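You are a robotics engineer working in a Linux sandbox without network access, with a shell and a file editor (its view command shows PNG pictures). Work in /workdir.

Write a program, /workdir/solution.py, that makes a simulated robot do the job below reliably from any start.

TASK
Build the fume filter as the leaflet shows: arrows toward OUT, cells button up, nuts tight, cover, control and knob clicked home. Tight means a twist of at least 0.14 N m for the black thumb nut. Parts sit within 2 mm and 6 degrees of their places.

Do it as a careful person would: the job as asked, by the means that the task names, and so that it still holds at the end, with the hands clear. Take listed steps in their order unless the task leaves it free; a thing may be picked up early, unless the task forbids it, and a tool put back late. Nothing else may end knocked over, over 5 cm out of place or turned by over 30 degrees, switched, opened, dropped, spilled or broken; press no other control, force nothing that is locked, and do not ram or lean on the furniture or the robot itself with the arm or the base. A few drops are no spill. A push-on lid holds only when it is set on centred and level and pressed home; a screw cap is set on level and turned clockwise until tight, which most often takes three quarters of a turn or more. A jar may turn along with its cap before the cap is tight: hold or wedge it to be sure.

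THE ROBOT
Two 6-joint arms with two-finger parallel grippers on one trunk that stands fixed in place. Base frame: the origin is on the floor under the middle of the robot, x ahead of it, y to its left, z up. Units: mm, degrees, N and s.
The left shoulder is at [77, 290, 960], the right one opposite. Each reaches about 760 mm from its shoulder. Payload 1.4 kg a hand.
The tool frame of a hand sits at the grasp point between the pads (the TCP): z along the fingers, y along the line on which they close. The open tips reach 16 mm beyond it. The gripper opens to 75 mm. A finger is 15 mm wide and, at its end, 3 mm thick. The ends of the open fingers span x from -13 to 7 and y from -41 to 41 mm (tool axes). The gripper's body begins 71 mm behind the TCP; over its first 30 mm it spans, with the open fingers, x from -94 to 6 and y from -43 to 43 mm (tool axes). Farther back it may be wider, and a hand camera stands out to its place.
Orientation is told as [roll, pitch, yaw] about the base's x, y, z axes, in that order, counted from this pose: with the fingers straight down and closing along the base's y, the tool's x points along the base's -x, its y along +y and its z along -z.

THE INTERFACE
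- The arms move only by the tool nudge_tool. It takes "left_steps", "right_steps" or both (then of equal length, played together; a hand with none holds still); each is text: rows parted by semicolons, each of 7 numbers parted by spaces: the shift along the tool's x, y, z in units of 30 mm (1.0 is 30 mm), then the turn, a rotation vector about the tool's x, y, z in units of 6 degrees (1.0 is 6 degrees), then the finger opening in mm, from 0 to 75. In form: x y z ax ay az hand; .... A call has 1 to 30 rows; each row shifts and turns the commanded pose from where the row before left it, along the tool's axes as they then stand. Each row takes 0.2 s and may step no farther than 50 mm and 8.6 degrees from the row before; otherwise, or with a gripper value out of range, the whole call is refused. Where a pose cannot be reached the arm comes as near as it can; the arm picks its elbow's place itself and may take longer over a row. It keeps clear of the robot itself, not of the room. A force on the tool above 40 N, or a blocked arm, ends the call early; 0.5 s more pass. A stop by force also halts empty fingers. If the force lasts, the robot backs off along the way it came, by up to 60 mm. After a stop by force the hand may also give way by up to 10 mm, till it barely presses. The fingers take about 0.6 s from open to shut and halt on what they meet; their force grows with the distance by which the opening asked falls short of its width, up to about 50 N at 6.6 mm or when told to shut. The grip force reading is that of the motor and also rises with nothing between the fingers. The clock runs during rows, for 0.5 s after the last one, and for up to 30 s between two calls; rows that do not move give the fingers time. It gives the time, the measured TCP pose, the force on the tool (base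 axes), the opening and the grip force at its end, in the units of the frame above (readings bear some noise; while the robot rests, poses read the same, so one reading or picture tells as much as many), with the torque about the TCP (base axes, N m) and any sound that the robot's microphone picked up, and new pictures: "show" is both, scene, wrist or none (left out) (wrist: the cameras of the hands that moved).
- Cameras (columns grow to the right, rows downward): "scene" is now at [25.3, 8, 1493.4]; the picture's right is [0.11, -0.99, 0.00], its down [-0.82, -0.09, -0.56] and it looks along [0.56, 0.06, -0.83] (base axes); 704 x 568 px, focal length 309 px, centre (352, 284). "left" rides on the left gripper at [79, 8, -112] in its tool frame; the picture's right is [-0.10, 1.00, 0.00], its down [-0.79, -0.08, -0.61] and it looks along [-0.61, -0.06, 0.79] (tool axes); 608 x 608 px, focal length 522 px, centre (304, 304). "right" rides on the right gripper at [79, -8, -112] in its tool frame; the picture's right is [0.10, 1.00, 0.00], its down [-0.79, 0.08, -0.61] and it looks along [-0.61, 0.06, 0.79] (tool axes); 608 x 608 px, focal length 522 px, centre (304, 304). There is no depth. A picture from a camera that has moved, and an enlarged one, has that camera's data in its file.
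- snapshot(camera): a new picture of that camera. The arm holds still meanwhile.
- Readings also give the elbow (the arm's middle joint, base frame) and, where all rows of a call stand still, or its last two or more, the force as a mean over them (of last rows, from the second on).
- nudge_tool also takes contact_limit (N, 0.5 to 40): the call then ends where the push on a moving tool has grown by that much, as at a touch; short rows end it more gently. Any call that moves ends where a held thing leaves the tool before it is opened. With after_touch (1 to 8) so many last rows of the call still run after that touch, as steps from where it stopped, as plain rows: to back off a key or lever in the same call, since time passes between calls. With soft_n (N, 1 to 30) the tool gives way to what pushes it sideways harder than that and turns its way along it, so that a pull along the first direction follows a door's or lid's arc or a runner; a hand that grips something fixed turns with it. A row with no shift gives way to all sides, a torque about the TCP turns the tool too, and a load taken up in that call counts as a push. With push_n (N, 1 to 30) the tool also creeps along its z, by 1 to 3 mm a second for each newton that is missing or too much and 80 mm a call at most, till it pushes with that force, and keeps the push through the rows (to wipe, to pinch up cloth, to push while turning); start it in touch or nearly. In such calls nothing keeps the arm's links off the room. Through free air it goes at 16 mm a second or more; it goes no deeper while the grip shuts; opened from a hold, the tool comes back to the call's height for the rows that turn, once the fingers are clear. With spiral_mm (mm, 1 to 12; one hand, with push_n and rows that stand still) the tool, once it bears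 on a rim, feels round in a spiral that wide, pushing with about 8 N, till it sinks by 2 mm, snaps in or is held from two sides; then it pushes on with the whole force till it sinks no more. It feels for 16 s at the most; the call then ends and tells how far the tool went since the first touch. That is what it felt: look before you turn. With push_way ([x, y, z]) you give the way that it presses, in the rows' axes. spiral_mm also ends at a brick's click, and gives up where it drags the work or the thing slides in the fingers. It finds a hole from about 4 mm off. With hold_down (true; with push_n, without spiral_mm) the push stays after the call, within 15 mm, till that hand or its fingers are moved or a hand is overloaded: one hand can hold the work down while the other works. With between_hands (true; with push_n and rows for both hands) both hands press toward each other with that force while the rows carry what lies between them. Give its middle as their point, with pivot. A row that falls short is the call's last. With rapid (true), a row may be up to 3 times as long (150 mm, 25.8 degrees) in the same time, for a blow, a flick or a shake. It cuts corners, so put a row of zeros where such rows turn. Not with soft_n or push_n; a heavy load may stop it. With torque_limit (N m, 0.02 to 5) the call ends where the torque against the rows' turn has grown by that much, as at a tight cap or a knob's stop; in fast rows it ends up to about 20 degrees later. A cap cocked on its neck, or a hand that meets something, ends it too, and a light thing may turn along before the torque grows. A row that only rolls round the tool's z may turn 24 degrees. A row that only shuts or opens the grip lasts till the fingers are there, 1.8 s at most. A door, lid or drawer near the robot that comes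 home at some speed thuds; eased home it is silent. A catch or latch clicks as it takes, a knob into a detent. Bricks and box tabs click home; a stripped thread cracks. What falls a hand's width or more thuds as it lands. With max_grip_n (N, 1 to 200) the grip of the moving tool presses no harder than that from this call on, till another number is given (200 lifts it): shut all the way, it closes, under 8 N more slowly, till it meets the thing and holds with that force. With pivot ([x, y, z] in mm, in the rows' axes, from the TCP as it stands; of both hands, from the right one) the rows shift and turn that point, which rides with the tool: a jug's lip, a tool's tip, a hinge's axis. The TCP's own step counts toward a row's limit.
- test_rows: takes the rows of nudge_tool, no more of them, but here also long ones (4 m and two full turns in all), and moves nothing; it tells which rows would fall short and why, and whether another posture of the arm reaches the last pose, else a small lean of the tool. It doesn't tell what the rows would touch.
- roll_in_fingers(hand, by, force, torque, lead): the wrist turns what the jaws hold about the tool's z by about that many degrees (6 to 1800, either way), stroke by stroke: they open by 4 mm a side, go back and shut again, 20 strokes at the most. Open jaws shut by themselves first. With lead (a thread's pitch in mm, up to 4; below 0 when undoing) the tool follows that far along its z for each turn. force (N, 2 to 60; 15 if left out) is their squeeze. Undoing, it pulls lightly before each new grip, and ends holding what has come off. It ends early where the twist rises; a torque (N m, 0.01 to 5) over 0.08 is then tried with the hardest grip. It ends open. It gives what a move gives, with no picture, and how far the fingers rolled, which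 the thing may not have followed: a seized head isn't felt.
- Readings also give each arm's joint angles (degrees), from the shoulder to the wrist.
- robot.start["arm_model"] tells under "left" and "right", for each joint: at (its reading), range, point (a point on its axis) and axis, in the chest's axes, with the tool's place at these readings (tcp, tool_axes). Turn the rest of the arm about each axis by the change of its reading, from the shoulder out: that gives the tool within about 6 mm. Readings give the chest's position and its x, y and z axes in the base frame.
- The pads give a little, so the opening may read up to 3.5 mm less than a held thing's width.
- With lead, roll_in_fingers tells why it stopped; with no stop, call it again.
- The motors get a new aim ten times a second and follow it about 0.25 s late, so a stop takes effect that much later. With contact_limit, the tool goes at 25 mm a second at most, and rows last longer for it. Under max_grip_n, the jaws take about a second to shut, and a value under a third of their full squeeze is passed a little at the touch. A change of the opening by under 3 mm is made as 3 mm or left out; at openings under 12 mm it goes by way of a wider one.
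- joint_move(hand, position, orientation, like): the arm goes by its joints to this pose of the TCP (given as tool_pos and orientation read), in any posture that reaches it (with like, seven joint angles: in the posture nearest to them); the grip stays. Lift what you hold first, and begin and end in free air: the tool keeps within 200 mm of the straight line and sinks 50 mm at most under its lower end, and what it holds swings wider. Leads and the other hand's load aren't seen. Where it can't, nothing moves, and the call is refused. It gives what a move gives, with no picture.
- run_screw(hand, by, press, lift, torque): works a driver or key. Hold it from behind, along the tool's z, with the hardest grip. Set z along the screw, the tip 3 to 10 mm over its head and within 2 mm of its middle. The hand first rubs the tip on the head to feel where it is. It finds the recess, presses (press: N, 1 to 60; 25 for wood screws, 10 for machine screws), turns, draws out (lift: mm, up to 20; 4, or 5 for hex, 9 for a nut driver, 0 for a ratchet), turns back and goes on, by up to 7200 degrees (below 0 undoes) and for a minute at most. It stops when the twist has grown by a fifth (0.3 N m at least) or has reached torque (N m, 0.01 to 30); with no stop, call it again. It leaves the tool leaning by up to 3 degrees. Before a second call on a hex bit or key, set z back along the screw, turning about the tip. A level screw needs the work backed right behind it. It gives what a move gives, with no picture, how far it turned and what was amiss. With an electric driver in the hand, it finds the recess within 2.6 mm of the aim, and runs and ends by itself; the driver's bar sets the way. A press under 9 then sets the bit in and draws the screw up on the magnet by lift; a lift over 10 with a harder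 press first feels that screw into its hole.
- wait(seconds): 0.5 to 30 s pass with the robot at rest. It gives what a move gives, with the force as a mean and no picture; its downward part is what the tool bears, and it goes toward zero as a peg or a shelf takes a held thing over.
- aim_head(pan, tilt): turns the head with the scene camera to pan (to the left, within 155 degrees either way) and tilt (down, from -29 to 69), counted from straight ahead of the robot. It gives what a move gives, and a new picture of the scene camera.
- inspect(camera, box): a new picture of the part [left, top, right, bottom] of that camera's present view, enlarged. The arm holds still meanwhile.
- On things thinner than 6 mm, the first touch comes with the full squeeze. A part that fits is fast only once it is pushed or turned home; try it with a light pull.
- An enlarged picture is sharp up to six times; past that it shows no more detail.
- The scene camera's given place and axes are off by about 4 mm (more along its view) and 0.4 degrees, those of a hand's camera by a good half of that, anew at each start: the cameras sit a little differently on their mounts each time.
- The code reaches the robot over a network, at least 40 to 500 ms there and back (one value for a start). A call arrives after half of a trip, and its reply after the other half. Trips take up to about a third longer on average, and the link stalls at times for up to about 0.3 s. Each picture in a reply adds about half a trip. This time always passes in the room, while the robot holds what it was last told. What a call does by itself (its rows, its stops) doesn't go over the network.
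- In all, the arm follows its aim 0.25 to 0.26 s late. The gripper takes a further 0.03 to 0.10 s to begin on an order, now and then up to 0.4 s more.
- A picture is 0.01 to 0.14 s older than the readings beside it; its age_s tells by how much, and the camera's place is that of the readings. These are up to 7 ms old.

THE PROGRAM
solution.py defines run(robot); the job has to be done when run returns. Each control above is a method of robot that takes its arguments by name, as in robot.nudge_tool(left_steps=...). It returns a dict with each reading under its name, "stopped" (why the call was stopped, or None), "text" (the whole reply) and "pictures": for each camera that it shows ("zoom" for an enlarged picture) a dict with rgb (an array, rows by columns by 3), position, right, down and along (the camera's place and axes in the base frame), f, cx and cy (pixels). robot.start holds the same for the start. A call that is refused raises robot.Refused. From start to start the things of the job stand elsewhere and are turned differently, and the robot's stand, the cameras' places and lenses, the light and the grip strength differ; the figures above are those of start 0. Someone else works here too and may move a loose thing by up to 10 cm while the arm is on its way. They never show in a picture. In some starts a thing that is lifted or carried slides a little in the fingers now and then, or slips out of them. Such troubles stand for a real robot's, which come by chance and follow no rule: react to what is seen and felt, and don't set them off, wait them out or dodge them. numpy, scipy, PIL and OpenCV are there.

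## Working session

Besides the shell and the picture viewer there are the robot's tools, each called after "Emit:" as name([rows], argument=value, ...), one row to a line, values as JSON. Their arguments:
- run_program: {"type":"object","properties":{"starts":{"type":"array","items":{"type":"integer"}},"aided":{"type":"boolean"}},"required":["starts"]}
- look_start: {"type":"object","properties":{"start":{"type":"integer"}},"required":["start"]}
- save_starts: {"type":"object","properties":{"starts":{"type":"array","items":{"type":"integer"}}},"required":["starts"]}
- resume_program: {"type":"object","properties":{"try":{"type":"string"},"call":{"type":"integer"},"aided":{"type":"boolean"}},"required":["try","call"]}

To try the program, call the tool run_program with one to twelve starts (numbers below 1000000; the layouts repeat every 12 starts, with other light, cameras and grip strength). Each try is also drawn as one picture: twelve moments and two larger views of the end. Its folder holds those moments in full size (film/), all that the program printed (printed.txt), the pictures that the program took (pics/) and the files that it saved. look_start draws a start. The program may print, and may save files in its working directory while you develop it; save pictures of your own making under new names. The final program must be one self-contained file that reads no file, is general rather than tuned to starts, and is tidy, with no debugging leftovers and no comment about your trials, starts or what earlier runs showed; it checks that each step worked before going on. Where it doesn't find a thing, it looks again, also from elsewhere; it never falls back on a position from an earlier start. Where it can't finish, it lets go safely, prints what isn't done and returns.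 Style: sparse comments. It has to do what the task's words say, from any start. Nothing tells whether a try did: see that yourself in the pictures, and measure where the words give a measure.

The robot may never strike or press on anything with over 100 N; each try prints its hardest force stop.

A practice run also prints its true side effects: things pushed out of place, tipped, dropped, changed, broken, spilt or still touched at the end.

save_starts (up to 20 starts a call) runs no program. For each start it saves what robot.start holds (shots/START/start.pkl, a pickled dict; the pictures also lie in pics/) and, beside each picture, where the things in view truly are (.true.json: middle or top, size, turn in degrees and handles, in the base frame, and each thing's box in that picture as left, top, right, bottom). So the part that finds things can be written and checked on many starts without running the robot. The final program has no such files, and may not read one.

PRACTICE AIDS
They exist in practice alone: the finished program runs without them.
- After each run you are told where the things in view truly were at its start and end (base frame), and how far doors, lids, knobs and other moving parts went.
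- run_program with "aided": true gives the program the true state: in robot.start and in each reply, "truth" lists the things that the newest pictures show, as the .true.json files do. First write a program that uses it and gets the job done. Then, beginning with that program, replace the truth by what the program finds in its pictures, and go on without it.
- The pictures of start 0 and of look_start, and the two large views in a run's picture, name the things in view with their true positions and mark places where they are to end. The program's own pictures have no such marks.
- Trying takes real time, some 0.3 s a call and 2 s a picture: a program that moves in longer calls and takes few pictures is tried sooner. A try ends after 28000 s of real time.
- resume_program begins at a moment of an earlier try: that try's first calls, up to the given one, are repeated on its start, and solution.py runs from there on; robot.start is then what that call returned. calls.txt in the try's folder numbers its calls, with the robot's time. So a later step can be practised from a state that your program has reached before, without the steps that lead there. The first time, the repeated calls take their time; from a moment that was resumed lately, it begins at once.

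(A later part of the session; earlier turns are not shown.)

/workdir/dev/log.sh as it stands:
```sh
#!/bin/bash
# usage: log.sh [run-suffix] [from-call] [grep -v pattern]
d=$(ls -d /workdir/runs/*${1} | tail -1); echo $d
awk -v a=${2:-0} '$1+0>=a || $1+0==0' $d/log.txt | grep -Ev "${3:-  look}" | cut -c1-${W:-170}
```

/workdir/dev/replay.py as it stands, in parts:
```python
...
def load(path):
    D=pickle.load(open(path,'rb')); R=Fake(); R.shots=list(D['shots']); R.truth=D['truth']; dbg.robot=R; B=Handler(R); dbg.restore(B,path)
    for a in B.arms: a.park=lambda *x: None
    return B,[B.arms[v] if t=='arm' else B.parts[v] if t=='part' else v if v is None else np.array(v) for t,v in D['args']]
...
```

```bash
cd /workdir; W=210 dev/log.sh 038_start11 820 'zzzz' | awk '$1+0<=935' | head -120; ls runs/038_start11 | head -30; ls runs/038_start11/film
```

```text
/workdir/runs/038_start11
 821  1358   look r [-0.2 -0.3 -0.3  0.1  0.1  0. ] hood:0.62[ 0.4 -1.  -0.   0.  -0.  -2.5] cell:0.95 spee:0.78 thum:0.84 thum:0.91 fan:0.84[ 1.   2.2  0.   0.  -0.   0.2]
 821  1358 stage fan [ 517.7 -347.2  747.7] right 9.90 50.00 30.00
 824  1364   look r [ 0.4 -0.2  1.8  0.4  0.3  0.1] hood:0.75[-0.2 -0.5 -0.  -0.  -0.  -2.4] cell:0.99 thum:0.86 thum:0.93 fan:0.79
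 824  1364   badge fan [None, None, None, None, None, None, 0.7, 0.95]
 824  1364 CHANGED the fan faces another way
 831  1370   base? 0 0.74 [ 2.3  2.2  0.   0.1 -0.1  3.2]
 831  1370 survey level 737.73 missing [] real 1062
 831  1370 stage fan [ 517.5 -346.5  747.7] right 9.92 50.00 29.98
 834  1376   look r [ 0.1  0.2  0.6  0.  -0.1  0. ] hood:0.80 cell:0.99 thum:0.88 thum:0.93 fan:0.77
 837  1382   settle [-0.1  1.4 -0.5] 0.62 [ 0.2  0.1 -0.1  0.2  0.1 -0.1] [ -1.  35. 108.  11. 107.  35.]
 838  1382   look r [ 0.1  1.1  0.2 -0.1 -0.1  0. ] hood:0.72 cell:0.92 thum:0.92 thum:0.89 fan:0.82
 838  1382  landed [ 0.6  4.  -0.7 -0.2  0.2  0.5] 1.98
 841  1390   settle [-0.7 -0.5  1.2] 0.47 [-0.1 -0.3  0.2  0.1 -0.  -0. ] [ -2.  35. 108.  10. 107.  35.]
 842  1390   look r [ 0.1  0.1 -0.   0.   0.1 -0. ] hood:0.62 cell:0.94 thum:0.92 thum:0.89 fan:0.81
 842  1390  landed [-0.3 -0.5  0.4  0.1  0.1  0. ] 0.30
 844  1393  take fan [-0.5 -0.6  0.8  0.1  0.   0.1]
 846  1396  gap 49.60 50.00 16.70
 851  1408   look r [-0.1 -0.5 -1.5  0.1 -0.4 -0.1] hood:0.64[ 0.6  1.9 -0.   0.  -0.   0.1] cell:0.95 spee:0.74 fan:0.90
 857  1420   settle [6.4 1.3 4.6] 1.08 [-0.1 -0.1 -1.1  0.1 -0.  -0.3] [ 13.  50.  98.  23. 138. -98.]
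 860  1428   settle [4.7 1.7 2.3] 0.83 [ 0.1  0.2 -1.2  0.4 -0.   0.2] [ 13.  50.  98.  23. 138. -98.]
 871  1442   look r [ 0.3 -0.2  0.5 -0.2  0.1 -0. ] hood:0.62 cell:0.96 knob:0.39 thum:0.85 thum:0.82 fan:0.77[ 0.2  2.1 -0.  -0.  -0.  -0.1]
 871  1442 fetch fan [ 519.  -343.   762.7] right 1.95 20.00 0.02
 874  1448   look r [-0.5  0.6  0.  -0.2 -0.1  0.1] hood:0.72 damp:0.92 thum:0.89 thum:0.87 fan:0.85
 875  1451   settle [ 0.3 -0.2 -0.3] 0.18 [-0.   0.3 -0.5  0.3 -0.   0. ] [ -5.  60.  53.  65.  88. -24.]
 876  1451   look r [-0.1 -0.   0.6 -0.  -0.  -0. ] thum:0.88 thum:0.86 fan:0.89
 876  1451  landed [ 0.3 -0.2  0.  -0.   0.1 -0.3] 0.18
 878  1454  take fan [ 0.4 -0.4  0.8 -0.  -0.1 -0.2]
 880  1457  gap 19.40 20.00 16.30
 884  1466   look r [ 0.2 -0.8 -1.1 -0.2 -0.1 -0.1] base:0.73[-2.5 -0.2  0.  -0.   0.   0.1] cell:0.96 plea:0.87 carb:0.83 knob:0.90 damp:0.99 spee:0.83 gril:0.86 thum:0.90 gril:0.65 fan:0.84 carb:0.79 dust:0.8
 885  1470   settle [-2.3 -0.3 -1.9] 2.71 [ 0.  -0.1  0.6 -0.4 -0.2 -0. ] [25. 40. 88. 50. 88. 69.]
 888  1477   settle [-0.7 -0.2  0.1] 0.88 [ 0.1 -0.2  0.3 -0.1  0.1  0. ] [25. 40. 87. 51. 88. 69.]
 889  1477   look r [-0.   0.8  1.2 -0.  -0.   0. ] base:0.76 plea:0.92 carb:0.91 knob:0.87 damp:0.95 spee:0.99 gril:0.87 gril:0.75 fan:0.73 carb:0.91 dust:0.91
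 890  1477   look r [ 0.  0.  0. -0.  0. -0.] fan:0.70
 890  1477  landed [-1.1  2.1  1.7 -0.3 -0.4  0.4] 1.77
 893  1484   settle [-0.4 -1.   0. ] 1.43 [-0.1 -0.2  0.4 -0.3 -0.1 -0.3] [24. 40. 87. 51. 87. 69.]
 896  1491   settle [ 0.6 -0.3  0.6] 0.52 [ 0.  -0.1 -0.   0.   0.2  0.1] [25. 40. 87. 51. 88. 69.]
 897  1491   look r [-0.1  0.2  0.1 -0.   0.   0. ] base:0.75 plea:0.92 carb:0.92 knob:0.91 damp:0.97 spee:0.99 gril:0.92 gril:0.76 fan:0.76 carb:0.90 dust:0.93
 898  1491   look r [ 0.  0. -0.  0. -0. -0.] fan:0.74
 898  1491  landed [ 0.3  0.4  0.4 -0.4 -0.3 -0.1] 0.64
 898  1491 MARK lined
 899  1493    down [-0.2 -0.  13.5 -0.3 -0.4 -0.1] [-0.2  1.3  0.3 -0.3 -0.8 -0.5] [-0.41, 0.45, 1.45]
 905  1500   look r [-0.4  0.1 -0.5  0.   0.1  0. ] base:0.14[ 2.  -0.1  0.  -0.   0.  -0.1] cell:0.94 plea:0.15 carb:0.22 knob:0.94 damp:0.95[ 2.2 -1.5  0.  -0.  -0.  -0.2] damp:0.83[ 3.5 -0.7  0.  -0.   0.   
 905  1500 CHANGED the base is not where it was
 914  1510   base? 0 0.01 [-0.9 -0.7 -0.  -0.   0.   0.1]
 914  1510   base? 0 0.02 [ 39.9 -46.8  -0.    0.    0.   -0.8]
 914  1510   base? 0 0.05 [ 112.3 -148.3   -0.     0.    -0.    -0.4]
 914  1510 survey level 737.73 missing [] real 1186
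 917  1524   look r [ 0.4 -2.1 -1.2  1.6  1.  -0.1] base:0.18[-2.8  3.6 -0.  -0.   0.   0.8] hood:0.61[ 1.3  3.8  0.  -0.  -0.  -0.7] plea:0.19 carb:0.15 gril:0.46 thum:0.65[1.5 3.9 0.  0.  0.  0.1] thum:0.36[-
 917  1524 CHANGED the base is not where it was
 926  1535   base? 0 0.17 [-0.  -1.4  0.   0.  -0.  -0.3]
 926  1535   base? 0 0.36 [-27.4 -18.6   0.   -0.    0.    2.6]
 926  1535   base? 0 0.36 [-27.4 -18.6   0.   -0.    0.    2.6]
 927  1535   refound speed control [ 445.1 -186.9  747.7] [ 0. -0.  1.] 1.27 (array([ 445.3, -186.8,  747.7]), array([ 0., -0.,  1.]), 1.35)
 927  1535 survey level 737.73 missing [] real 1231
 930  1549   look r [-0.   0.4 -1.2 -1.2 -0.1  0. ] base:0.25[-1.   1.9  0.  -0.  -0.1 -0.1] hood:0.71 cell:0.89 plea:0.52 carb:0.49 gril:0.64 thum:0.28 gril:0.34 fan:0.63[ 2.7 -6.4 12.9  2.6 -2.3  0.1] carb:0.
 930  1549 CHANGED the base is not where it was
  File "solution.py", line 2026, in run
    try: go(robot)
         ~~^^^^^^^
  File "solution.py", line 2053, in go
    for step in STEPS[:9]: B.install(step)
                           ~~~~~~~~~^^^^^^
  File "solution.py", line 1813, in install
    if self.attempt(self.secure, step, part, plan):
       ~~~~~~~~~~~~^^^^^^^^^^^^^^^^^^^^^^^^^^^^^^^
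  File "solution.py", line 1883, in attempt
    raise Failed(reason)
<run_path>.Failed: the base is not where it was

calls.pkl
calls.txt
film
film.png
k_0019.pkl
k_0022.pkl
k_0024.pkl
k_0028.pkl
k_0035.pkl
k_0049.pkl
k_0054.pkl
k_0057.pkl
k_0062.pkl
k_0070.pkl
k_0084.pkl
k_0087.pkl
k_0091.pkl
k_0095.pkl
k_0108.pkl
k_0111.pkl
k_0118.pkl
k_0148.pkl
k_0152.pkl
k_0180.pkl
k_0184.pkl
k_0216.pkl
k_0220.pkl
k_0251.pkl
k_0254.pkl
k_0261.pkl
00_0s.png
01_65s.png
02_145s.png
03_279s.png
04_485s.png
05_673s.png
06_798s.png
07_1092s.png
08_1444s.png
09_1568s.png
10_1604s.png
11_1634s.png
```

```bash
cd /workdir; cat src/f_bench.py
```

```text
# ---------------------------------------------------------------- knowing the bench

KIT = (BASE, HOOD, COVER, PLEATED, DUST, CARBON, CARBON, KNOB, CELL, CELL, RING, RING, CONTROL, FAN,
       GRILLE, GRILLE, NUT, NUT)
GRID = np.dstack(np.meshgrid(np.arange(200, 900, 5.0), np.arange(-620, 620, 5.0), indexing='ij'))
SURE = 0.85
# how freely a fit may shift (mm) and turn (degrees) a part
SEATED, GUIDED = (0.4, 0.4, 0.3, 0.4, 0.4, 0.6), (0.15, 0.15, 3, 0.5, 0.5, 0.5)
ASKEW, LYING = (2, 2, 4, 3, 3, 3), (2.5, 2.5, 0.05, 0.05, 0.05, 2.5)
HELD, SLID = (0.6, 0.3, 0.6, 0.7, 0.8, 0.7), (1.5, 0.3, 1.5, 0.7, 2.5, 0.7)


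class Bench:
    """Keeps track of where every part is."""

    def __init__(self, robot):
        self.robot = robot
        self.arms = [Arm(robot, side) for side in ('left', 'right')]
        self.parts, self.lost, self.base, self.room, self.whole, self.stale = [], {}, None, None, None, False
        self.level = robot.start['chest position'][2] - 220

    @property
    def floor(self):
        return self.level + 100

    def loose(self, kind=None):
        return [p for p in self.parts if p.parent is None and p is not self.base and kind in (None, p.kind)]

    def forget(self, part):
        self.parts.remove(part)
        self.lost[part.kind] = part.world

    def welcome(self, part, view, arms):
        """Takes in a part that has turned up. A panel has most likely tumbled no farther than it had to."""
        if part.kind in PANELS and part.kind in self.lost:
            part.T = min((part.T @ A for A in ROLLS), key=lambda T: norm(offset(self.lost[part.kind], T)[3:]))
        self.parts.append(part)
        view.orient(part, self.parts + arms)

    def overview(self):
        """The bench as the head sees it, joined from two enlarged pictures."""
        whole = self.robot.snapshot(camera='scene')['pictures']['scene']
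        view = self.whole = View(whole, Node(camera_frame(whole)))
        (_, bottom), (_, top), (middle, _) = view.project(np.array(
            [(240, 0, self.level), (820, 0, self.level + 50), (450, 30, self.level)]))[0]
        width = (bottom - top) * view.size[0] / view.size[1]
        a, b = (self.robot.inspect(camera='scene', box=[float(v) for v in (left, top, left + width, bottom)])
                ['pictures']['zoom'] for left in (middle - width, middle))
        return View({**a, 'rgb': np.hstack([a['rgb'], b['rgb']])}, Node(camera_frame(a)))

    def closeup(self, point, width):
        """An enlarged picture of the head camera, about width mm across."""
        u, depth = self.whole.project(point)
        half = width / 2 * self.whole.f / depth * self.whole.size / self.whole.size[0]
        u = np.clip(u, half, self.whole.size - half)
        picture = self.robot.inspect(camera='scene', box=np.r_[u - half, u + half].tolist())['pictures']['zoom']
        return View(picture, Node(camera_frame(picture)))

    def survey(self):
        for arm in self.arms:
            arm.park(self.floor)
        if self.base is None:
            self.robot.aim_head(pan=0, tilt=54)
        view = self.overview()
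        hands = [n for arm in self.arms for n in arm.body() + [arm.camera]]
        finder = Finder(view, self.level, hands)
        if self.base is None:
            self.base = finder.find(BASE, [], False)
            if self.base is None:
                raise Changed('the base is not to be seen')
            fit([view], [self.base], {self.base: (15, 15, 15, 0.05, 0.05, 2)}, hands, (1.5, 1, 1, 0.7, 0.7, 0.5))
            finder.level = self.level = self.base.T[2, 3]
            self.parts = [self.base]
        else:
            self.follow_base(finder)
        self.recheck(finder)
        self.search(finder)
        for part in self.loose():
            view.orient(part, self.parts + hands)
        self.stale = False
        if self.room is None:
            self.map_table(finder)
        dbg.survey(self, view)  #D

    def follow_base(self, finder):
        """Finds the base again, with all that is built on it."""
        view, base, start = finder.view, self.base, self.base.T
        built = [p for p in self.parts if base in p.chain()]
        others, results = built + finder.arms, []
        for yaw, reach in [(0, 4), *itertools.product(range(-32, 33, 4), (48, 150)), (None, 4)]:
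            if yaw is None and not (found := finder.find(BASE, [], False)):
                break
            base.T = found.T if yaw is None else start @ turn(2, yaw)
            u, n = (np.vstack([view.normals(p, view.contour(p, others))[k] for p in built])[::2] for k in (1, 2))
            miss = view.best_shift(u, n, reach)[0]
            miss += view.best_shift(u + miss, n, reach // 8 + 1)[0]
            base.T = frame(base.T[:3, :3], view.on_level(view.project(base.T[:3, 3])[0] + miss, self.level))
            fit([view], built, {base: (5, 5, 0.05, 0.05, 0.05, 4)}, others, (3, 2, 1.5, 1, 0.7, 0.7))
            shares, counts = np.array([view.support(p, others, 1.0) for p in built]).T
            results.append((shares @ counts / (counts.sum() + 1), base.T))
            dbg.say('  base?', yaw, results[-1][0], offset(start, base.T)) if yaw == 0 else None  #D
            if results[0][0] > 0.6:
                break
        base.T = max(results, key=lambda r: r[0])[1]

    def recheck(self, finder):
        """Forgets the loose parts that are gone from their places."""
        for part in self.loose():
            trial = Part(part.kind, part.T)
            others = [p for p in self.parts if p is not part]
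            if len(finder.view.contour(part, others + finder.arms)) < 0.4 * len(finder.view.contour(part, [])):
                continue
            fit([finder.view], [trial], {trial: (3, 3, 0.05, 0.1, 0.1, 3)}, others + finder.arms, (2, 1.5, 1, 0.7))
            if finder.merit(trial, finder.paint(part.kind.colour), others) < 0.55:
                self.forget(part)
            elif norm(offset(part.T, trial.T)) > 4:
                part.T = trial.T

    def missing(self):
        kinds = list(KIT)
        for part in self.parts:
            kinds.remove(part.kind)
        return kinds

    def search(self, finder):
        """At first all parts stand upright. What turns up later may have fallen, and is looked at more closely."""
        if self.room is None:
            for kind in self.missing():
                if (part := finder.find(kind, self.parts, False)) and part.merit > 0.75:
                    self.parts.append(part)
        for kind in self.missing():
            refuted = []
            while len(refuted) < 3 and (rough := finder.find(kind, self.parts + refuted, True)):
                near = Finder(self.closeup(rough.T[:3, 3], 330), self.level, finder.arms)
                part = near.find(kind, self.parts, True)
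                dbg.say('  refound', kind.name, rough.T[:3, 3], rough.T[2, :3], rough.merit, part and (part.T[:3, 3], part.T[2, :3], round(float(part.merit), 2)))  #D
                if part and part.merit > SURE:
                    self.welcome(part, near.view, finder.arms)
                    break
                refuted.append(rough)

    def map_table(self, finder):
        """For each point of the grid, how far it is from the table's edge and from things that are not parts."""
        u, _ = finder.view.project(np.dstack([GRID, np.full(GRID.shape[:2], self.level)]))
        top = (finder.table > 0.5) | (swell(covered(finder.view, self.parts), 6) > 0)
        top = cv2.remap(top.astype(np.uint8), u.astype(np.float32), None, cv2.INTER_NEAREST)
        self.room = 5 * cv2.distanceTransform(cv2.medianBlur(top, 3), cv2.DIST_L2, 5)

    def room_at(self, P):
        i, j = np.clip((P[..., :2] - GRID[0, 0]) / 5 + 0.5, 0, np.array(self.room.shape) - 1).astype(int).T
        return self.room[i, j]

    # looking with a hand

    def align(self, view, arm, seen, others, reach, rolls):
        """Turns the hand's pose about its camera till the parts lie roughly on their pictures."""
        C, back, trials = arm.camera.world, inv(arm.camera.T), []
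        edges = [(p, view.contour(p, others)) for p in seen]
        for roll in rolls:
            arm.hand.T = C @ turn(2, roll) @ back
            u, n = (np.vstack([view.normals(p, E)[k] for p, E in edges]) for k in (1, 2))
            some = slice(None, None, len(u) // 400 + 1)
            miss, score = view.best_shift(u[some], n[some], reach)
            miss = miss / view.f / DEG
            trials.append((score, C @ turn(2, roll) @ turn(0, miss[1]) @ turn(1, -miss[0]) @ back))
        arm.hand.T = max(trials, key=lambda t: t[0])[1]

    def freedom(self, part):
        return SEATED if part.seat is not None else ASKEW if part.parent or leans(part.T) else LYING

    def best_of(self, view, part, guesses, freedom, others):
        """Fits the part from each guess and keeps the pose that the picture bears out best."""
        results = []
        for part.T in guesses:
            fit([view], [part], {part: freedom}, others, (3, 2, 1.5, 1, 0.7, 0.5))
            share, count = view.support(part, others)
            results.append((share * count / (count + 8), part.T))
        part.T = max(results, key=lambda r: r[0])[1]

    def height(self, view, part, seat, others):
        """How high over its seat the picture shows the part; infinite if it is not in its guide.
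        The part is left as it is seen."""
        parent, found = part.parent, part.world
        part.attach(self.base)
        self.best_of(view, part, [raised(seat, h) for h in (0, 3, 6, 10, 15, 20)], GUIDED, others)
        share, miss = view.support(part, others)[0], offset(seat, part.T)
        dbg.say('   sits', share, miss)  #D
        guided = share >= 0.4 and norm(miss[:2]) < 1.8 and norm(miss[3:5]) < 4
        if not guided:
            self.best_of(view, part, [inv(self.base.world) @ found, part.T], ASKEW, others)
        part.attach(parent)
        return miss[2] if guided else np.inf

    def check_load(self, view, load, others):
        """Finds how the load sits in the fingers. It is taken to have slid only where that fits clearly better."""
        start = load.T
        fit([view], [load], {load: HELD}, others, (1, 0.7, 0.5))
        steady, share = load.T, view.support(load, others)[0]
        self.best_of(view, load, [start], SLID, others)
        if max(share, view.support(load, others)[0]) < 0.6:
            slides = itertools.product((0, -7, 7), (0,), (0, -8, 8, 16), (0,), (0, -12, 12, -25, 25), (0,))
            self.best_of(view, load, [moved(start, np.array(x)) for x in slides], SLID, others)
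        if view.support(load, others)[0] < share + 0.08:
            load.T = steady

    def catch(self, view, part, others):
        """Searches the surroundings for a part on the table whose outline has not found its picture."""
        share, count = view.support(part, others)
        if share > 0.6 or count < 15:
            return False
        _, u, n, depth = view.normals(part, view.contour(part, others))
        miss, _ = view.best_shift(u, n, int(9 * view.f / depth.mean()))
        guess = frame(part.T[:3, :3], view.on_level(view.project(part.T[:3, 3])[0] + miss, part.T[2, 3]))
        self.best_of(view, part, [part.T] + [moved(guess, np.r_[[0] * 5, a]) for a in (0, -5, 5)], LYING, others)
        return view.support(part, others)[0] > share + 0.15

    def look(self, arm, target, around=None):
        """Measures the hand, its load and the parts in view against each other."""
        view, load = arm.view(), arm.load
        doubt = arm.expect()
        others = self.parts + arm.body()
        seen = [p for p in self.parts if p in (target, load) or len(view.contour(p, others)) > 10
                and view.project(p.world[:3, 3])[0][1] < 0.72 * view.size[1]]
        prior = {n: n.T for n in seen + [arm.hand]} | {p: p.seat for p in seen if p.seat is not None}
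        if load:
            self.check_load(view, load, others)
        unsure = bool(np.trace(doubt[3:, 3:]) > 1.5)
        if fixed := [p for p in seen if p is not load]:
            self.align(view, arm, fixed, others, *((72, (-4, -2, 0, 2, 4)) if unsure else (36, (-2, 0, 2))))
        free = {arm.hand: doubt} | {p: self.freedom(p) for p in fixed}
        C = fit([view], fixed, free, others, (4, 3, 3) * unsure + (2.5, 2, 1.5, 1, 0.7, 0.5), prior)
        loose = [p for p in seen if p in self.loose()]
        if any([self.catch(view, p, others) for p in loose]):
            C = fit([view], fixed, free, others, (1.5, 1, 1, 0.7, 0.7, 0.5), prior)
        support = {p: view.support(p, others) for p in seen}
        dbg.look(self, arm, [view], seen, others, support, prior)  #D
        gone = [p for p, (share, count) in support.items()
                if (share < 0.35 if p in (target, load) else share < 0.2 and count > 30 and not p.vouched)]
        for part in gone:
            self.stale = part.vouched = True
        if gone := [p for p in gone if target in loose or p in (target, load, self.base)]:
            for node, T in prior.items():
                node.T = T
            if target in gone and target not in (load, self.base):
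                self.forget(target)
            raise Changed(f'the {gone[0].kind.name} is not where it was')
        arm.learn(C[arm.hand])
        if around is not None:
            view = arm.view(around, 100)
            before = {n: n.T for n in seen + [arm.hand]}  #D
            C = fit([view], seen, C | ({load: HELD} if load else {}), others, (0.6, 0.4, 0.3))
            dbg.look(self, arm, [view], seen, others, {target: view.support(target, others)}, before)  #D
            arm.learn(C[arm.hand])
        for part in set(loose) - {target}:
            if support[part][0] < 0.7 or support[part][1] < 30 or norm(part.T[:2, 3] - arm.hand.T[:2, 3]) > 200:
                part.T = prior[part]
        if target in loose and view.orient(target, others):
            raise Changed(f'the {target.kind.name} faces another way')
        return view
```

```bash
cd /workdir; sed -n '896,920p' runs/038_start11/calls.txt | cut -c1-330; ls runs/038_start11/pics | awk -F_ '$1+0>=885 && $1+0<=920' | grep png; ls runs/038_start11 | grep -v '^k_' 
```

```text
896 1491.2 s nudge_tool
897 1491.3 s snapshot
898 1491.8 s inspect
899 1493.3 s nudge_tool
900 1494.3 s nudge_tool
901 1495.4 s nudge_tool
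902 1497.4 s nudge_tool
903 1498.2 s joint_move
904 1499.7 s nudge_tool
905 1499.8 s snapshot
906 1501.5 s nudge_tool
907 1502.3 s joint_move
908 1503.7 s nudge_tool
909 1505.2 s nudge_tool
910 1506.0 s joint_move
911 1509.6 s nudge_tool
912 1509.8 s snapshot
913 1509.9 s inspect
914 1510.1 s inspect
915 1520.1 s joint_move
916 1524.0 s nudge_tool
917 1524.1 s snapshot
918 1526.2 s nudge_tool
919 1527.0 s joint_move
920 1528.5 s nudge_tool
888_scene.png
889_zoom.png
890_zoom.png
893_right.png
897_right.png
901_right.png
910_right.png
calls.pkl
calls.txt
film
film.png
l_0019.jpg
l_0022.jpg
l_0024.jpg
l_0028.jpg
l_0035.jpg
l_0049.jpg
l_0054.jpg
l_0057.jpg
l_0062.jpg
l_0070.jpg
l_0084.jpg
l_0087.jpg
l_0091.jpg
l_0095.jpg
l_0108.jpg
l_0111.jpg
l_0118.jpg
l_0148.jpg
l_0152.jpg
l_0180.jpg
l_0184.jpg
l_0216.jpg
l_0220.jpg
l_0251.jpg
l_0254.jpg
l_0261.jpg
l_0265.jpg
l_0266.jpg
l_0273.jpg
l_0274.jpg
l_0279.jpg
l_0280.jpg
l_0286.jpg
l_0289.jpg
l_0292.jpg
l_0297.jpg
l_0304.jpg
l_0320.jpg
l_0323.jpg
l_0325.jpg
l_0332.jpg
l_0346.jpg
l_0349.jpg
l_0353.jpg
l_0360.jpg
l_0377.jpg
l_0380.jpg
l_0384.jpg
l_0388.jpg
l_0395.jpg
l_0402.jpg
l_0403.jpg
l_0408.jpg
l_0409.jpg
l_0415.jpg
l_0418.jpg
l_0421.jpg
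l_0424.jpg
l_0426.jpg
l_0431.jpg
l_0439.jpg
l_0455.jpg
l_0466.jpg
l_0468.jpg
l_0475.jpg
l_0489.jpg
l_0492.jpg
l_0496.jpg
l_0503.jpg
l_0522.jpg
l_0525.jpg
l_0529.jpg
l_0533.jpg
l_0540.jpg
l_0547.jpg
l_0548.jpg
l_0557.jpg
l_0560.jpg
l_0564.jpg
l_0572.jpg
l_0577.jpg
l_0578.jpg
l_0588.jpg
l_0589.jpg
l_0596.jpg
l_0599.jpg
l_0603.jpg
l_0611.jpg
l_0621.jpg
l_0622.jpg
l_0626.jpg
l_0627.jpg
l_0635.jpg
l_0640.jpg
l_0643.jpg
l_0646.jpg
l_0651.jpg
l_0660.jpg
l_0676.jpg
l_0679.jpg
l_0682.jpg
l_0684.jpg
l_0692.jpg
l_0697.jpg
l_0698.jpg
l_0705.jpg
l_0706.jpg
l_0714.jpg
l_0717.jpg
l_0719.jpg
l_0727.jpg
l_0742.jpg
l_0746.jpg
l_0756.jpg
l_0758.jpg
l_0766.jpg
l_0780.jpg
l_0783.jpg
l_0793.jpg
l_0795.jpg
l_0799.jpg
l_0807.jpg
l_0821.jpg
l_0824.jpg
l_0834.jpg
l_0838.jpg
l_0842.jpg
l_0851.jpg
l_0871.jpg
l_0874.jpg
l_0876.jpg
l_0884.jpg
l_0889.jpg
l_0890.jpg
l_0897.jpg
l_0898.jpg
l_0905.jpg
l_0917.jpg
l_0930.jpg
l_0940.jpg
l_0950.jpg
l_0960.jpg
l_0970.jpg
l_0980.jpg
l_0990.jpg
l_1000.jpg
log.txt
m_0274.pkl
m_0403.pkl
m_0548.pkl
m_0589.pkl
m_0627.pkl
m_0706.pkl
m_0898.pkl
pics
printed.txt
s_0016.jpg
s_0145.jpg
s_0177.jpg
s_0213.jpg
s_0248.jpg
s_0463.jpg
s_0753.jpg
s_0790.jpg
s_0831.jpg
s_0914.jpg
s_0927.jpg
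s_0937.jpg
s_0947.jpg
s_0957.jpg
s_0967.jpg
s_0977.jpg
s_0987.jpg
s_0997.jpg
solution.py
v_0016.pkl
v_0145.pkl
v_0177.pkl
v_0213.pkl
v_0248.pkl
v_0463.pkl
v_0753.pkl
v_0790.pkl
v_0831.pkl
v_0914.pkl
v_0927.pkl
v_0937.pkl
v_0947.pkl
v_0957.pkl
v_0967.pkl
v_0977.pkl
v_0987.pkl
v_0997.pkl
```

```bash
cd /workdir; cat src/e_arm.py
```

```text
# ---------------------------------------------------------------- the arms

DOWN = np.diag([-1.0, 1.0, -1.0, 1.0])
TOOL = DOWN @ shift(44, 0, 166.3)
LIMITS = np.array([[-70, -30, 30, -80, 12, -112], [95, 100, 150, 84, 168, 112]])
TIP = 16
SAG, PLAY = np.array([0, 0.35, -0.2, 0.1, 0, 0]), np.array([0.4, 1.4, 0.65, 0.65, 0.7, 0.6])
STIFFNESS = np.array([80, 80, 80, 10, 10, 10]) * 1000 * DEG ** 2
# joint zeros, tool mount, stand, sag of the joints that bear weight, and what holds only near the last look
ERRORS = np.r_[[1.5] * 6, [2.0] * 3, [0.5] * 3, [6.0] * 3, [0.5] * 3, [1.5] * 4, [1.2] * 3, [0.3] * 3]


def finger_shape(s):
    cuts = ((TIP, -6, 3), (-13, -28, 7.5), (-34, -52, 16), (-44, -66, 20), (-65, -66, 20))
    return Shape([Solid([(x, s * y, z) for z, back, t in piece for x in (back, 7) for y in (0, t)], step=3)
                  for piece in (cuts[:2], cuts[1:])])


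def finger_outline(s):
    inner = [(4.5, 0, 15), (-4.9, 0, 15), (-11.5, 0, 8.2), (-20.4, 0, -2.8), (-27, 0, -13.8)]
    outer = [(6.5, s * y, z) for y, z in ((2, 15.2), (3.4, 8.2), (5.3, -2.8), (7.2, -12.8), (14.3, -29.8))]
    shape = finger_shape(s)
    shape.solids = []
    shape.edges = np.vstack([stroke(a, b, -UP, -UP, step=1.5) for line in (inner, outer)
                             for a, b in zip(line, line[1:])])
    return shape


FINGERS = [finger_shape(s) for s in (1, -1)]
PALM = Shape([block(101, 116, -85, -65, -43.5, step=6), block(68, 68, -200, -85, -44, step=6)])
CAMERA = Shape([block(44, 44, -32, -1, step=5)])


def links(sign, q):
    T, out = shift(60, 300 * sign, 960), []
    for step, axis, a in (((0, 0, 0), 2, -sign * q[0]), ((20, 0, 0), 1, q[1]), ((0, 0, 264), 1, q[2] - 90),
                          ((245, 0, 60), 1, q[3] - 90), ((0, 0, -74), 0, sign * (q[4] - 90)),
                          ((0, 0, 0), 2, sign * q[5])):
        T = T @ shift(*step) @ turn(axis, a)
        out.append(T)
    return out


def forward(sign, q):
    return links(sign, q)[-1] @ TOOL


def backward(sign, T):
    """Joint angles for a tool pose, with the elbow stretched where it is out of reach."""
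    W = T @ inv(TOOL)
    w = W[:3, 3] - (60, 300 * sign, 960)
    swing = bearing(w)
    M = turn(2, -swing) @ W
    pitch = np.arctan2(M[0, 2], M[2, 2])
    x, z = np.hypot(*w[:2]) - 20 + 74 * np.sin(pitch), w[2] + 74 * np.cos(pitch)
    fore = np.hypot(245, 60)
    bend = np.arccos(np.clip((x * x + z * z - 264 ** 2 - fore ** 2) / (2 * 264 * fore), -1, 1))
    shoulder = np.arctan2(x, z) - np.arctan2(fore * np.sin(bend), 264 + fore * np.cos(bend))
    elbow = bend + np.arctan2(60, 245)
    return np.array([-sign * swing * DEG, shoulder, elbow, pitch + np.pi - shoulder - elbow,
                     np.pi / 2 - sign * np.arcsin(np.clip(M[1, 2], -1, 1)),
                     sign * np.arctan2(M[1, 0], M[1, 1])]) / DEG


def jacobian(sign, q, point):
    """Shift of the point (mm) and turn (degrees) for a degree of each joint."""
    frames = links(sign, q)
    axes = np.array([s * T[:3, k] for T, k, s in zip(frames, (2, 1, 1, 1, 0, 2), (-sign, 1, 1, 1, sign, sign))])
    return np.r_[DEG * np.cross(axes, point - np.array([T[:3, 3] for T in frames])).T, axes.T]


def within(q, margin=0):
    return ((q > LIMITS[0] + margin) & (q < LIMITS[1] - margin)).all()


class Arm:
    """Poses given to an arm are true ones: it learns how its readings err and how its joints lag."""

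    def __init__(self, robot, side):
        self.robot, self.side, self.sign = robot, side, 1 if side == 'left' else -1
        self.hand = Node(np.eye(4), None, PALM, 2)
        self.fingers = [Node(np.eye(4), self.hand, shape, 1) for shape in FINGERS]
        self.error, self.doubt, self.last_look = np.zeros(len(ERRORS)), np.diag(ERRORS ** 2), np.zeros(6)
        self.landings = [(np.zeros(6), np.zeros(6))] * 4
        self.load, self.held, self.origin, self.slipped = None, 0, None, False
        self.force, self.sounds, self.twists, self.parked = 200, '', [0.09] * 3, False
        self.read(robot.start)
        self.aim, self.opening = self.reading, min(self.gap, 75)
        self.mount = inv(self.reading) @ camera_frame(robot.start['pictures'][side])
        self.camera = Node(self.mount, self.hand, CAMERA)

    # what the readings mean

    def read(self, reply):
        self.reply, self.gap = reply, reply[self.side + '_opening']
        R = Rotation.from_euler('xyz', reply[self.side + '_orientation'], degrees=True).as_matrix()
        self.stand_at(frame(R, reply[self.side + '_tool_pos']) @ DOWN)
        for s, finger in zip((1, -1), self.fingers):
            finger.T = shift(0, s * self.gap / 2, 0)

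    def stand_at(self, reading):
        self.reading, self.q = reading, backward(self.sign, reading)
        self.hand.T = self.pose(self.q)

    def nearness(self, q):
        return np.exp(-(norm(q - self.last_look) / 40) ** 2)

    def error_map(self, q, near):
        T = forward(self.sign, q)
        J = jacobian(self.sign, q, T[:3, 3])
        stand = np.eye(6)
        stand[:3, 3:] = DEG * np.cross(np.eye(3), T[:3, 3] - (450, 0, 800)).T
        weight = -jacobian(self.sign, q, apply(T, (-30, 0, -110)))[2] / (DEG * np.array([1, 400, 250, 100, 100, 1]))
        return np.c_[J, np.kron(np.eye(2), T[:3, :3]), stand, (J * weight)[:, 1:5], near * np.eye(6)]

    def misreading(self, q):
        return self.error_map(q, self.nearness(q)) @ self.error

    def pose(self, q):
        return moved(forward(self.sign, q), self.misreading(q))

    def joints(self, T, rounds=2):
        q = backward(self.sign, T)
        for _ in range(rounds):
            q = backward(self.sign, moved(T, -self.misreading(q)))
        return q

    def expect(self):
        """The covariance of the hand's pose before a look from here."""
        keep = np.r_[np.ones(len(ERRORS) - 6), [0.97 * self.nearness(self.q)] * 6]
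        self.error, self.last_look = self.error * keep, self.q
        self.doubt = self.doubt * np.outer(keep, keep) + np.diag((1 - keep ** 2) * ERRORS ** 2)
        self.hand.T = self.pose(self.q)
        H = self.error_map(self.q, 1)
        return H @ self.doubt @ H.T

    def learn(self, covariance):
        """Takes the hand's pose as a look has just measured it."""
        H = self.error_map(self.q, 1)
        S = H @ self.doubt @ H.T
        gain = self.doubt @ H.T @ np.linalg.inv(S)
        self.error = self.error + gain @ (offset(self.reading, self.hand.T) - H @ self.error)
        self.doubt = self.doubt - gain @ (S - covariance) @ gain.T

    def view(self, around=None, width=0):
        """A picture of the hand camera; enlarged, if a point and a width in mm are given."""
        if around is None:
            reply = self.robot.snapshot(camera=self.side)
            picture = reply['pictures'][self.side]
            self.wide = View(picture, self.camera)
        else:
            u, depth = self.wide.project(around)
            half = np.clip(width / 2 * self.wide.f / depth, 55, 300)
            u = np.clip(u, half, self.wide.size - half)
            reply = self.robot.inspect(camera=self.side, box=np.r_[u - half, u + half].tolist())
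            picture = reply['pictures']['zoom']
        self.sounds += str(reply.get('heard', ''))
        self.stand_at(camera_frame(picture) @ inv(self.mount))
        return self.wide if around is None else View(picture, self.camera)

    def wake(self):
        """Measures how the camera sits on the hand."""
        self.relax()
        self.grip(75)
        picture = self.call('nudge_tool', show='wrist', **{self.side + '_steps': '0 0 0 0 0 0 75'})['pictures'][self.side]
        self.mount = self.camera.T = told = inv(self.reading) @ camera_frame(picture)
        view = View(picture, self.camera)
        edges = [Node(f.T, self.hand, finger_outline(s)) for s, f in zip((1, -1), self.fingers)]
        samples = [view.normals(e, view.contour(e, [])) for e in edges]
        miss, _ = view.best_shift(np.vstack([s[1] for s in samples]), np.vstack([s[2] for s in samples]), 28)
        self.camera.T = told @ shift(*(-miss * 140 / view.f), 0)
        fit([view], edges, {self.camera: [2] * 3 + [0.2] * 3}, [], (1.5, 1.5, 1, 0.7, 0.5, 0.4), {self.camera: told})

    # the hand's room

    def body(self, T=None, opening=None):
        """The hand's pieces; at another pose and opening, if given."""
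        if T is None:
            return self.fingers + [self.hand]
        return [Node(T @ shift(0, s * opening / 2, 0), shape=f) for s, f in zip((1, -1), FINGERS)] + [
            Node(T, shape=PALM), Node(T @ self.camera.T, shape=CAMERA)]

    def lowest(self, T):
        pieces = self.body(T, self.gap) + ([Node(T @ self.load.T, shape=self.load.shape)] if self.load else [])
        return min(apply(n.T, n.shape.corners)[:, 2].min() for n in pieces)

    def leaning(self, T, elbow=34):
        """Joint angles for T, with the hand leant outward as far as the reach demands."""
        q = self.joints(T)
        T = moved(T, -self.misreading(q))
        axis = np.r_[0, 0, 0, -links(self.sign, q)[0][:3, 1]]
        low, high = 0, 45
        while (q[2] < elbow or q[3] > LIMITS[1, 3] or low) and high - low > 0.02:
            q = backward(self.sign, moved(T, axis * (lean := (low + high) / 2)))
            low, high = (lean, high) if q[2] < elbow or q[3] > LIMITS[1, 3] else (max(low, 1e-6), lean)
        return q

    # moving

    def call(self, name, **arguments):
        reply = getattr(self.robot, name)(**arguments)
        self.read(reply)
        self.sounds += str(reply.get('heard', ''))
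        self.slipped = bool(self.load) and (self.slipped or 'left the tool' in str(reply['stopped'])
                                            or self.gap < self.held - 3)
        if reply['stopped'] or name == 'joint_move':
            self.aim = self.reading
        return reply

    def send(self, aims, **options):
        """Plays commanded poses as rows."""
        rows, last = [], self.aim
        for T in aims:
            x = offset(last, T)
            n = int(max(norm(x[:3]) / 45, norm(x[3:]) / 8)) + 1
            for k in range(n):
                A = moved(last, x * k / n)[:3, :3]
                rows.append((moved(last, x * (k + 1) / n), np.r_[x[:3] @ A / 30, x[3:] @ A / 6] / n))
            last = T
        for i in range(0, len(rows), 30):
            text = '; '.join(' '.join(f'{v:.5f}' for v in (*row, self.opening)) for _, row in rows[i:i + 30])
            self.aim = rows[i:i + 30][-1][0]
            if stop := self.call('nudge_tool', **{self.side + '_steps': text}, **options)['stopped']:
                raise Changed(stop)

    def lag(self, q, way):
        """Where the joints come to rest beside their command, after moving that way."""
        weights = np.array([np.exp(-(norm(q - at) / 25) ** 2) + 0.04 for at, _ in self.landings])
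        return SAG - way * PLAY + weights @ np.array([miss for _, miss in self.landings]) / weights.sum()

    def leads(self, start, path, way, pace=5):
        """Commands that take the joints from start along the path; they jump the play where a joint turns back."""
        aims = []
        for q in path:
            step = q - start
            if (turned := np.sign(step) * (abs(step) > 0.06)).tolist() != way.tolist():
                way = turned
                aims.append(start - self.lag(start, way))
            n = int(abs(step).max() / pace) + 1
            aims += [start + step * (k + 1) / n - self.lag(q, way) for k in range(n)]
            start = q
        return aims

    def follow(self, aims, **options):
        self.send([forward(self.sign, q) for q in aims + aims[-1:] * 2], **options)

    def glide(self, path, pace=5, **options):
        self.follow(self.leads(self.q, path, np.full(6, np.nan), pace), **options)

    def line(self, T, pace=8, **options):
        start, elbow = self.hand.T, min(self.q[2] - 0.5, self.joints(T)[2] - 0.5, 34)
        x = offset(start, T)
        n = int(max(norm(x[:3]) / pace, norm(x[3:]) / 4)) + 1
        self.glide([self.leaning(moved(start, x * (k + 1) / n), max(elbow, 26)) for k in range(n)], **options)

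    def rise(self, h):
        self.line(raised(self.hand.T, h), 12)

    def travel(self, T, floor, near=0):
        """Goes over to T with nothing of the hand or its load lower than floor on the way."""
        def aloft(A):
            return raised(A, max(floor - self.lowest(A), 0))

        if (h := floor - self.lowest(self.hand.T)) > 4:
            self.rise(h)
        self.relax()
        start, end = self.q, self.leaning(aloft(T))
        n = int(abs(end - start).max() / 14) + 1
        if abs(end - start).max() > near:
            self.glide([self.leaning(aloft(self.pose(start + (end - start) * (k + 1) / n))) for k in range(n)], 7)

    def come_down(self, T, drop):
        """Comes straight down on T. Each joint first takes up its play, so that it lands the same each time."""
        n = int(np.ceil(drop / 8))
        elbow = np.clip(self.joints(T)[2] - 3, 26, 34)
        path = np.array([self.leaning(raised(T, drop * k / n), elbow) for k in range(n, -1, -1)])
        way = np.array([-1, 1, 1 if path[-1, 2] > path[-2, 2] else -1, -1, -1, -1])
        start = path[0] - 2 * way
        aims = self.leads(self.q, [start], np.zeros(6)) + [q - self.lag(path[-1], way) for q in (start, *path)]
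        self.follow(aims)
        self.landings.append((self.q, np.clip(self.q - aims[-1] - SAG + way * PLAY, -1.5, 1.5)))

    def sink(self, h):
        """Carries a descent on by h, with the joints lagging as they do now."""
        n = int(abs(h) / 8) + 1
        lead = backward(self.sign, self.aim) - self.q
        self.follow([self.joints(raised(self.hand.T, -h * (k + 1) / n)) + lead for k in range(n)])

    def push(self):
        """The downward push that the hand reads, with the joints' friction."""
        return self.reply.get(self.side + '_mean force', self.reply[self.side + '_wrist_force'])[2]

    def sink_to(self, z, slack):
        """Sinks to that height, pressing only lightly on what is in the way. Tells whether it got there."""
        short, free = 0, self.push()
        while (h := self.hand.T[2, 3] - z) > slack and short < 7 and self.push() < free + 10:
            step = min(h + min(short, 3), 14)
            self.sink(step)
            short += max(self.hand.T[2, 3] - z - h + step, 0.3)
        return h <= slack

    def pressing(self, q, force):
        """How far the command has to lie beside q for the fingertips to press straight down."""
        return -force * jacobian(self.sign, q, apply(forward(self.sign, q), (0, 0, TIP)))[2] / STIFFNESS

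    def bear(self, q, point, force):
        """Presses straight down at the point, from the joint angles q."""
        lead = -force * jacobian(self.sign, q, point - self.hand.T[:3, 3] + self.reading[:3, 3])[2] / STIFFNESS
        start, end = backward(self.sign, self.aim), q + lead - SAG + PLAY * np.tanh(lead)
        self.follow([start + (end - start) * k / 3 for k in (1, 2, 3)])

    def upright(self, centre, roll):
        """The hand pointing straight down, rolled against the way that the arm stretches."""
        return shift(*centre) @ turn(2, bearing(centre - (60, 300 * self.sign, 0)) + roll) @ DOWN

    def roll(self):
        return wrap(bearing(self.hand.T[:3, 0]) - bearing(self.upright(self.hand.T[:3, 3], 0)[:3, 0]))

    def unwind(self, centre, to):
        """Rolls the open hand back about its TCP."""
        rolls = np.linspace(self.roll(), to, int(abs(to - self.roll()) / 7.9) + 2)[1:]
        self.glide([self.joints(self.upright(centre, a)) for a in rolls], 9)

    def twist(self):
        """The clockwise twist that the hand gives, beyond the wrist's own friction."""
        readings, idle = [self.reply[self.side + '_ft_torque'][2]], np.median(self.twists)
        if readings[0] > idle + 0.05:
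            readings += [self.call('wait', seconds=0.5)[self.side + '_ft_torque'][2] for _ in range(3)]
        self.twists.append(np.mean(readings))
        return self.twists[-1] - idle

    def wring(self, centre, end, torque, loaded):
        """Rolls clockwise to the end or up to the torque, by small steps once the twist rises. It presses down
        meanwhile, so that the work does not turn along. Returns the greatest twist and the angle rolled."""
        start, roll, most, small = self.roll(), self.roll(), 0, 0
        while roll > end and most < torque and small < 7:
            loaded = loaded or most > 0.07
            rolls = [roll - 4.5] if loaded else np.linspace(roll, max(roll - 27, end), 5)[1:]
            aims = [self.joints(self.upright(centre, a)) for a in rolls]
            self.follow([q - SAG + self.pressing(q, 18 if loaded else 11) for q in aims])
            roll, most, small = rolls[-1], max(most, self.twist()), small + loaded
            dbg.say('  wring', roll, self.twists[-1], most, backward(self.sign, self.aim)[5] - self.q[5], self.hand.T[:3, 3] - centre, self.gap) if most > 0.05 or roll <= end else None  #D
        self.relax()
        return most, start - roll

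    def press(self, point, most, clicks):
        """Presses down ever harder, till it clicks or the hand slides off."""
        start = self.hand.T
        for force in np.linspace(5, most, int(np.ceil(most / 5))):
            try:
                self.bear(self.q, point(), force)
            except Changed:  # a part that gives way all at once can set off the force stop
                if self.slipped:
                    raise
            dbg.say('   press', force, offset(start, self.hand.T)[:3], self.reply.get(self.side + '_mean force'))  #D
            if clicks and 'snap' in self.sounds or norm(offset(start, self.hand.T)[:2]) > 3 + 0.25 * force:
                break
        self.bear(self.q, point(), 0)

    def seek(self, width, force=8):
        """Feels round for the hole that the load belongs in."""
        self.call('nudge_tool', push_n=force, spiral_mm=width, push_way=(-self.hand.T[2, :3]).tolist(),
                  **{self.side + '_steps': f'0 0 0 0 0 0 {self.opening}'})
        self.relax()

    def relax(self):
        """Brings the command into line with the readings."""
        try:
            self.call('joint_move', hand=self.side, position=self.reply[self.side + '_tool_pos'],
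                      orientation=self.reply[self.side + '_orientation'])
        except self.robot.Refused:
            self.send([self.reading])

    def grip(self, opening, force=None):
        self.opening = float(np.clip(opening, 0, 75))
        self.force = force or self.force
        self.send([self.aim], max_grip_n=self.force)
        self.send([self.aim] * 2)

    def park(self, floor):
        self.travel(shift(250, 80 + 420 * self.sign, 960) @ turn(2, 10 + 20 * self.sign) @ DOWN, floor)
        self.parked = True
```

```bash
cd /workdir; python - <<'E'
import pickle, numpy as np
c=pickle.load(open('runs/038_start11/calls.pkl','rb'))
print(type(c), len(c))
for i in range(896,912):
    e=c[i] if isinstance(c,list) else None
    print(i, str(e)[:900] if i==898 else '')
E
python dev/grid.py 3 600 0 runs/038_start11/l_0897.jpg runs/038_start11/l_0905.jpg runs/038_start11/l_0917.jpg 2>&1 | tail -2; cat dev/grid.py
```

```text
<class 'list'> 1000
896 
897 
898 ('nudge_tool', {'right_steps': '-0.00582 -0.01160 0.18122 0.00210 0.00127 0.00100 0.00000; -0.00609 -0.01131 0.18061 0.00187 0.00069 0.00017 0.00000; 0.00000 0.00000 0.00000 0.00000 0.00000 0.00000 0.00000; 0.00000 0.00000 0.00000 0.00000 0.00000 0.00000 0.00000'}, {'stopped': None, 'text': "time_s: 1493.3\nleft_tool_pos: [261.0, 495.9, 960.1]\nleft_orientation: [-1.4, 0.1, 30.6]\nleft_wrist_force: [1.1, -0.7, -0.3]\nleft_mean force: [-0.15, -0.2, 0.31]\nleft_ft_torque: [-0.02, 0.07, -0.03]\nleft_opening: 21.4\nleft_gripper_force: 0.1\nleft_joint angles: [-43.1, 11.7, 0.0, 96.2, 72.5, 88.7, -12.5]\nleft_elbow: [114.1, 350.2, 1219.0]\nright_tool_pos: [417.0, -84.4, 811.5]\nright_orientation: [2.8, 1.5, -44.4]\nright_wrist_force: [-0.3, -0.2, 1.1]\nright_mean force: [-0.41, 0.45, 1.45]\nright_ft_torque: [-0.1,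 0.01, -0.03]\nright_opening: 19.4\nright_gripper_force: 16.5\nright_joint angles
899 
900 
901 
902 
903 
904 
905 
906 
907 
908 
909 
910 
911 
import sys,cv2,numpy as np
def grid(files,cols,w=None,crop=None,out='/tmp/m.jpg'):
    ims=[]
    for f in files:
        im=cv2.imread(f) if isinstance(f,str) else f
        if crop: h,ww=im.shape[:2]; im=im[int(h*(.5-crop/2)):int(h*(.5+crop/2)),int(ww*(.5-crop/2)):int(ww*(.5+crop/2))]
        if w: im=cv2.resize(im,(w,im.shape[0]*w//im.shape[1]),interpolation=cv2.INTER_AREA if w<im.shape[1] else cv2.INTER_CUBIC)
        if isinstance(f,str): cv2.putText(im,f.split('start')[-1][:-4],(3,12),0,.4,(0,255,255))
        ims.append(im)
    H=max(i.shape[0] for i in ims); W=max(i.shape[1] for i in ims)
    ims=[cv2.copyMakeBorder(i,0,H-i.shape[0],0,W-i.shape[1],0) for i in ims]
    while len(ims)%cols: ims.append(ims[0]*0)
    cv2.imwrite(out,np.vstack([np.hstack(ims[i:i+cols]) for i in range(0,len(ims),cols)]),[1,90])
if __name__=='__main__': grid(sys.argv[4:],int(sys.argv[1]),int(sys.argv[2]),float(sys.argv[3]))
```

```bash
cd /workdir; python - <<'E'
import pickle, numpy as np
c=pickle.load(open('runs/038_start11/calls.pkl','rb'))
for i in range(897,912):
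    n,a,r=c[i]
    print(i+1,n,r.get('stopped'),r.get('heard'),r.get('right_tool_pos'),r.get('right_opening'),r.get('right_mean force') or r.get('right_wrist_force'), [k for k in r if 'truth' in k])
E
```

```text
898 inspect None None None None None ['truth']
899 nudge_tool None None [417.0, -84.4, 811.5] 19.4 [-0.41, 0.45, 1.45] ['truth']
900 nudge_tool None None [417.0, -84.6, 811.5] 24.2 [-1.02, -0.01, 2.46] ['truth']
901 nudge_tool None None [417.0, -84.5, 811.5] 24.4 [-1.76, -0.49, 2.6] ['truth']
902 nudge_tool None None [411.1, -87.9, 848.3] 24.4 [0.74, 0.03, -5.79] ['truth']
903 joint_move None None [411.3, -89.5, 846.5] 24.4 [-0.8, 0.7, -2.9] ['truth']
904 nudge_tool None None [414.1, -88.7, 848.9] 24.4 [6.34, 3.02, -4.22] ['truth']
905 snapshot None None None None None ['truth']
906 nudge_tool None None [407.9, -90.6, 852.1] 24.4 [-0.83, -0.14, -6.33] ['truth']
907 joint_move None None [408.0, -90.6, 852.2] 24.4 [-0.3, -0.7, -5.4] ['truth']
908 nudge_tool None None [408.1, -90.5, 852.5] 24.4 [-0.83, -0.57, -6.04] ['truth']
909 nudge_tool None None [404.3, -92.4, 855.1] 24.4 [-1.44, -0.47, -5.98] ['truth']
910 joint_move None None [404.8, -93.8, 853.6] 24.5 [0.8, -0.1, -2.8] ['truth']
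911 nudge_tool None None [252.2, -342.6, 958.9] 24.5 [3.37, 0.45, -2.04] ['truth']
912 snapshot None None None None None ['truth']
```

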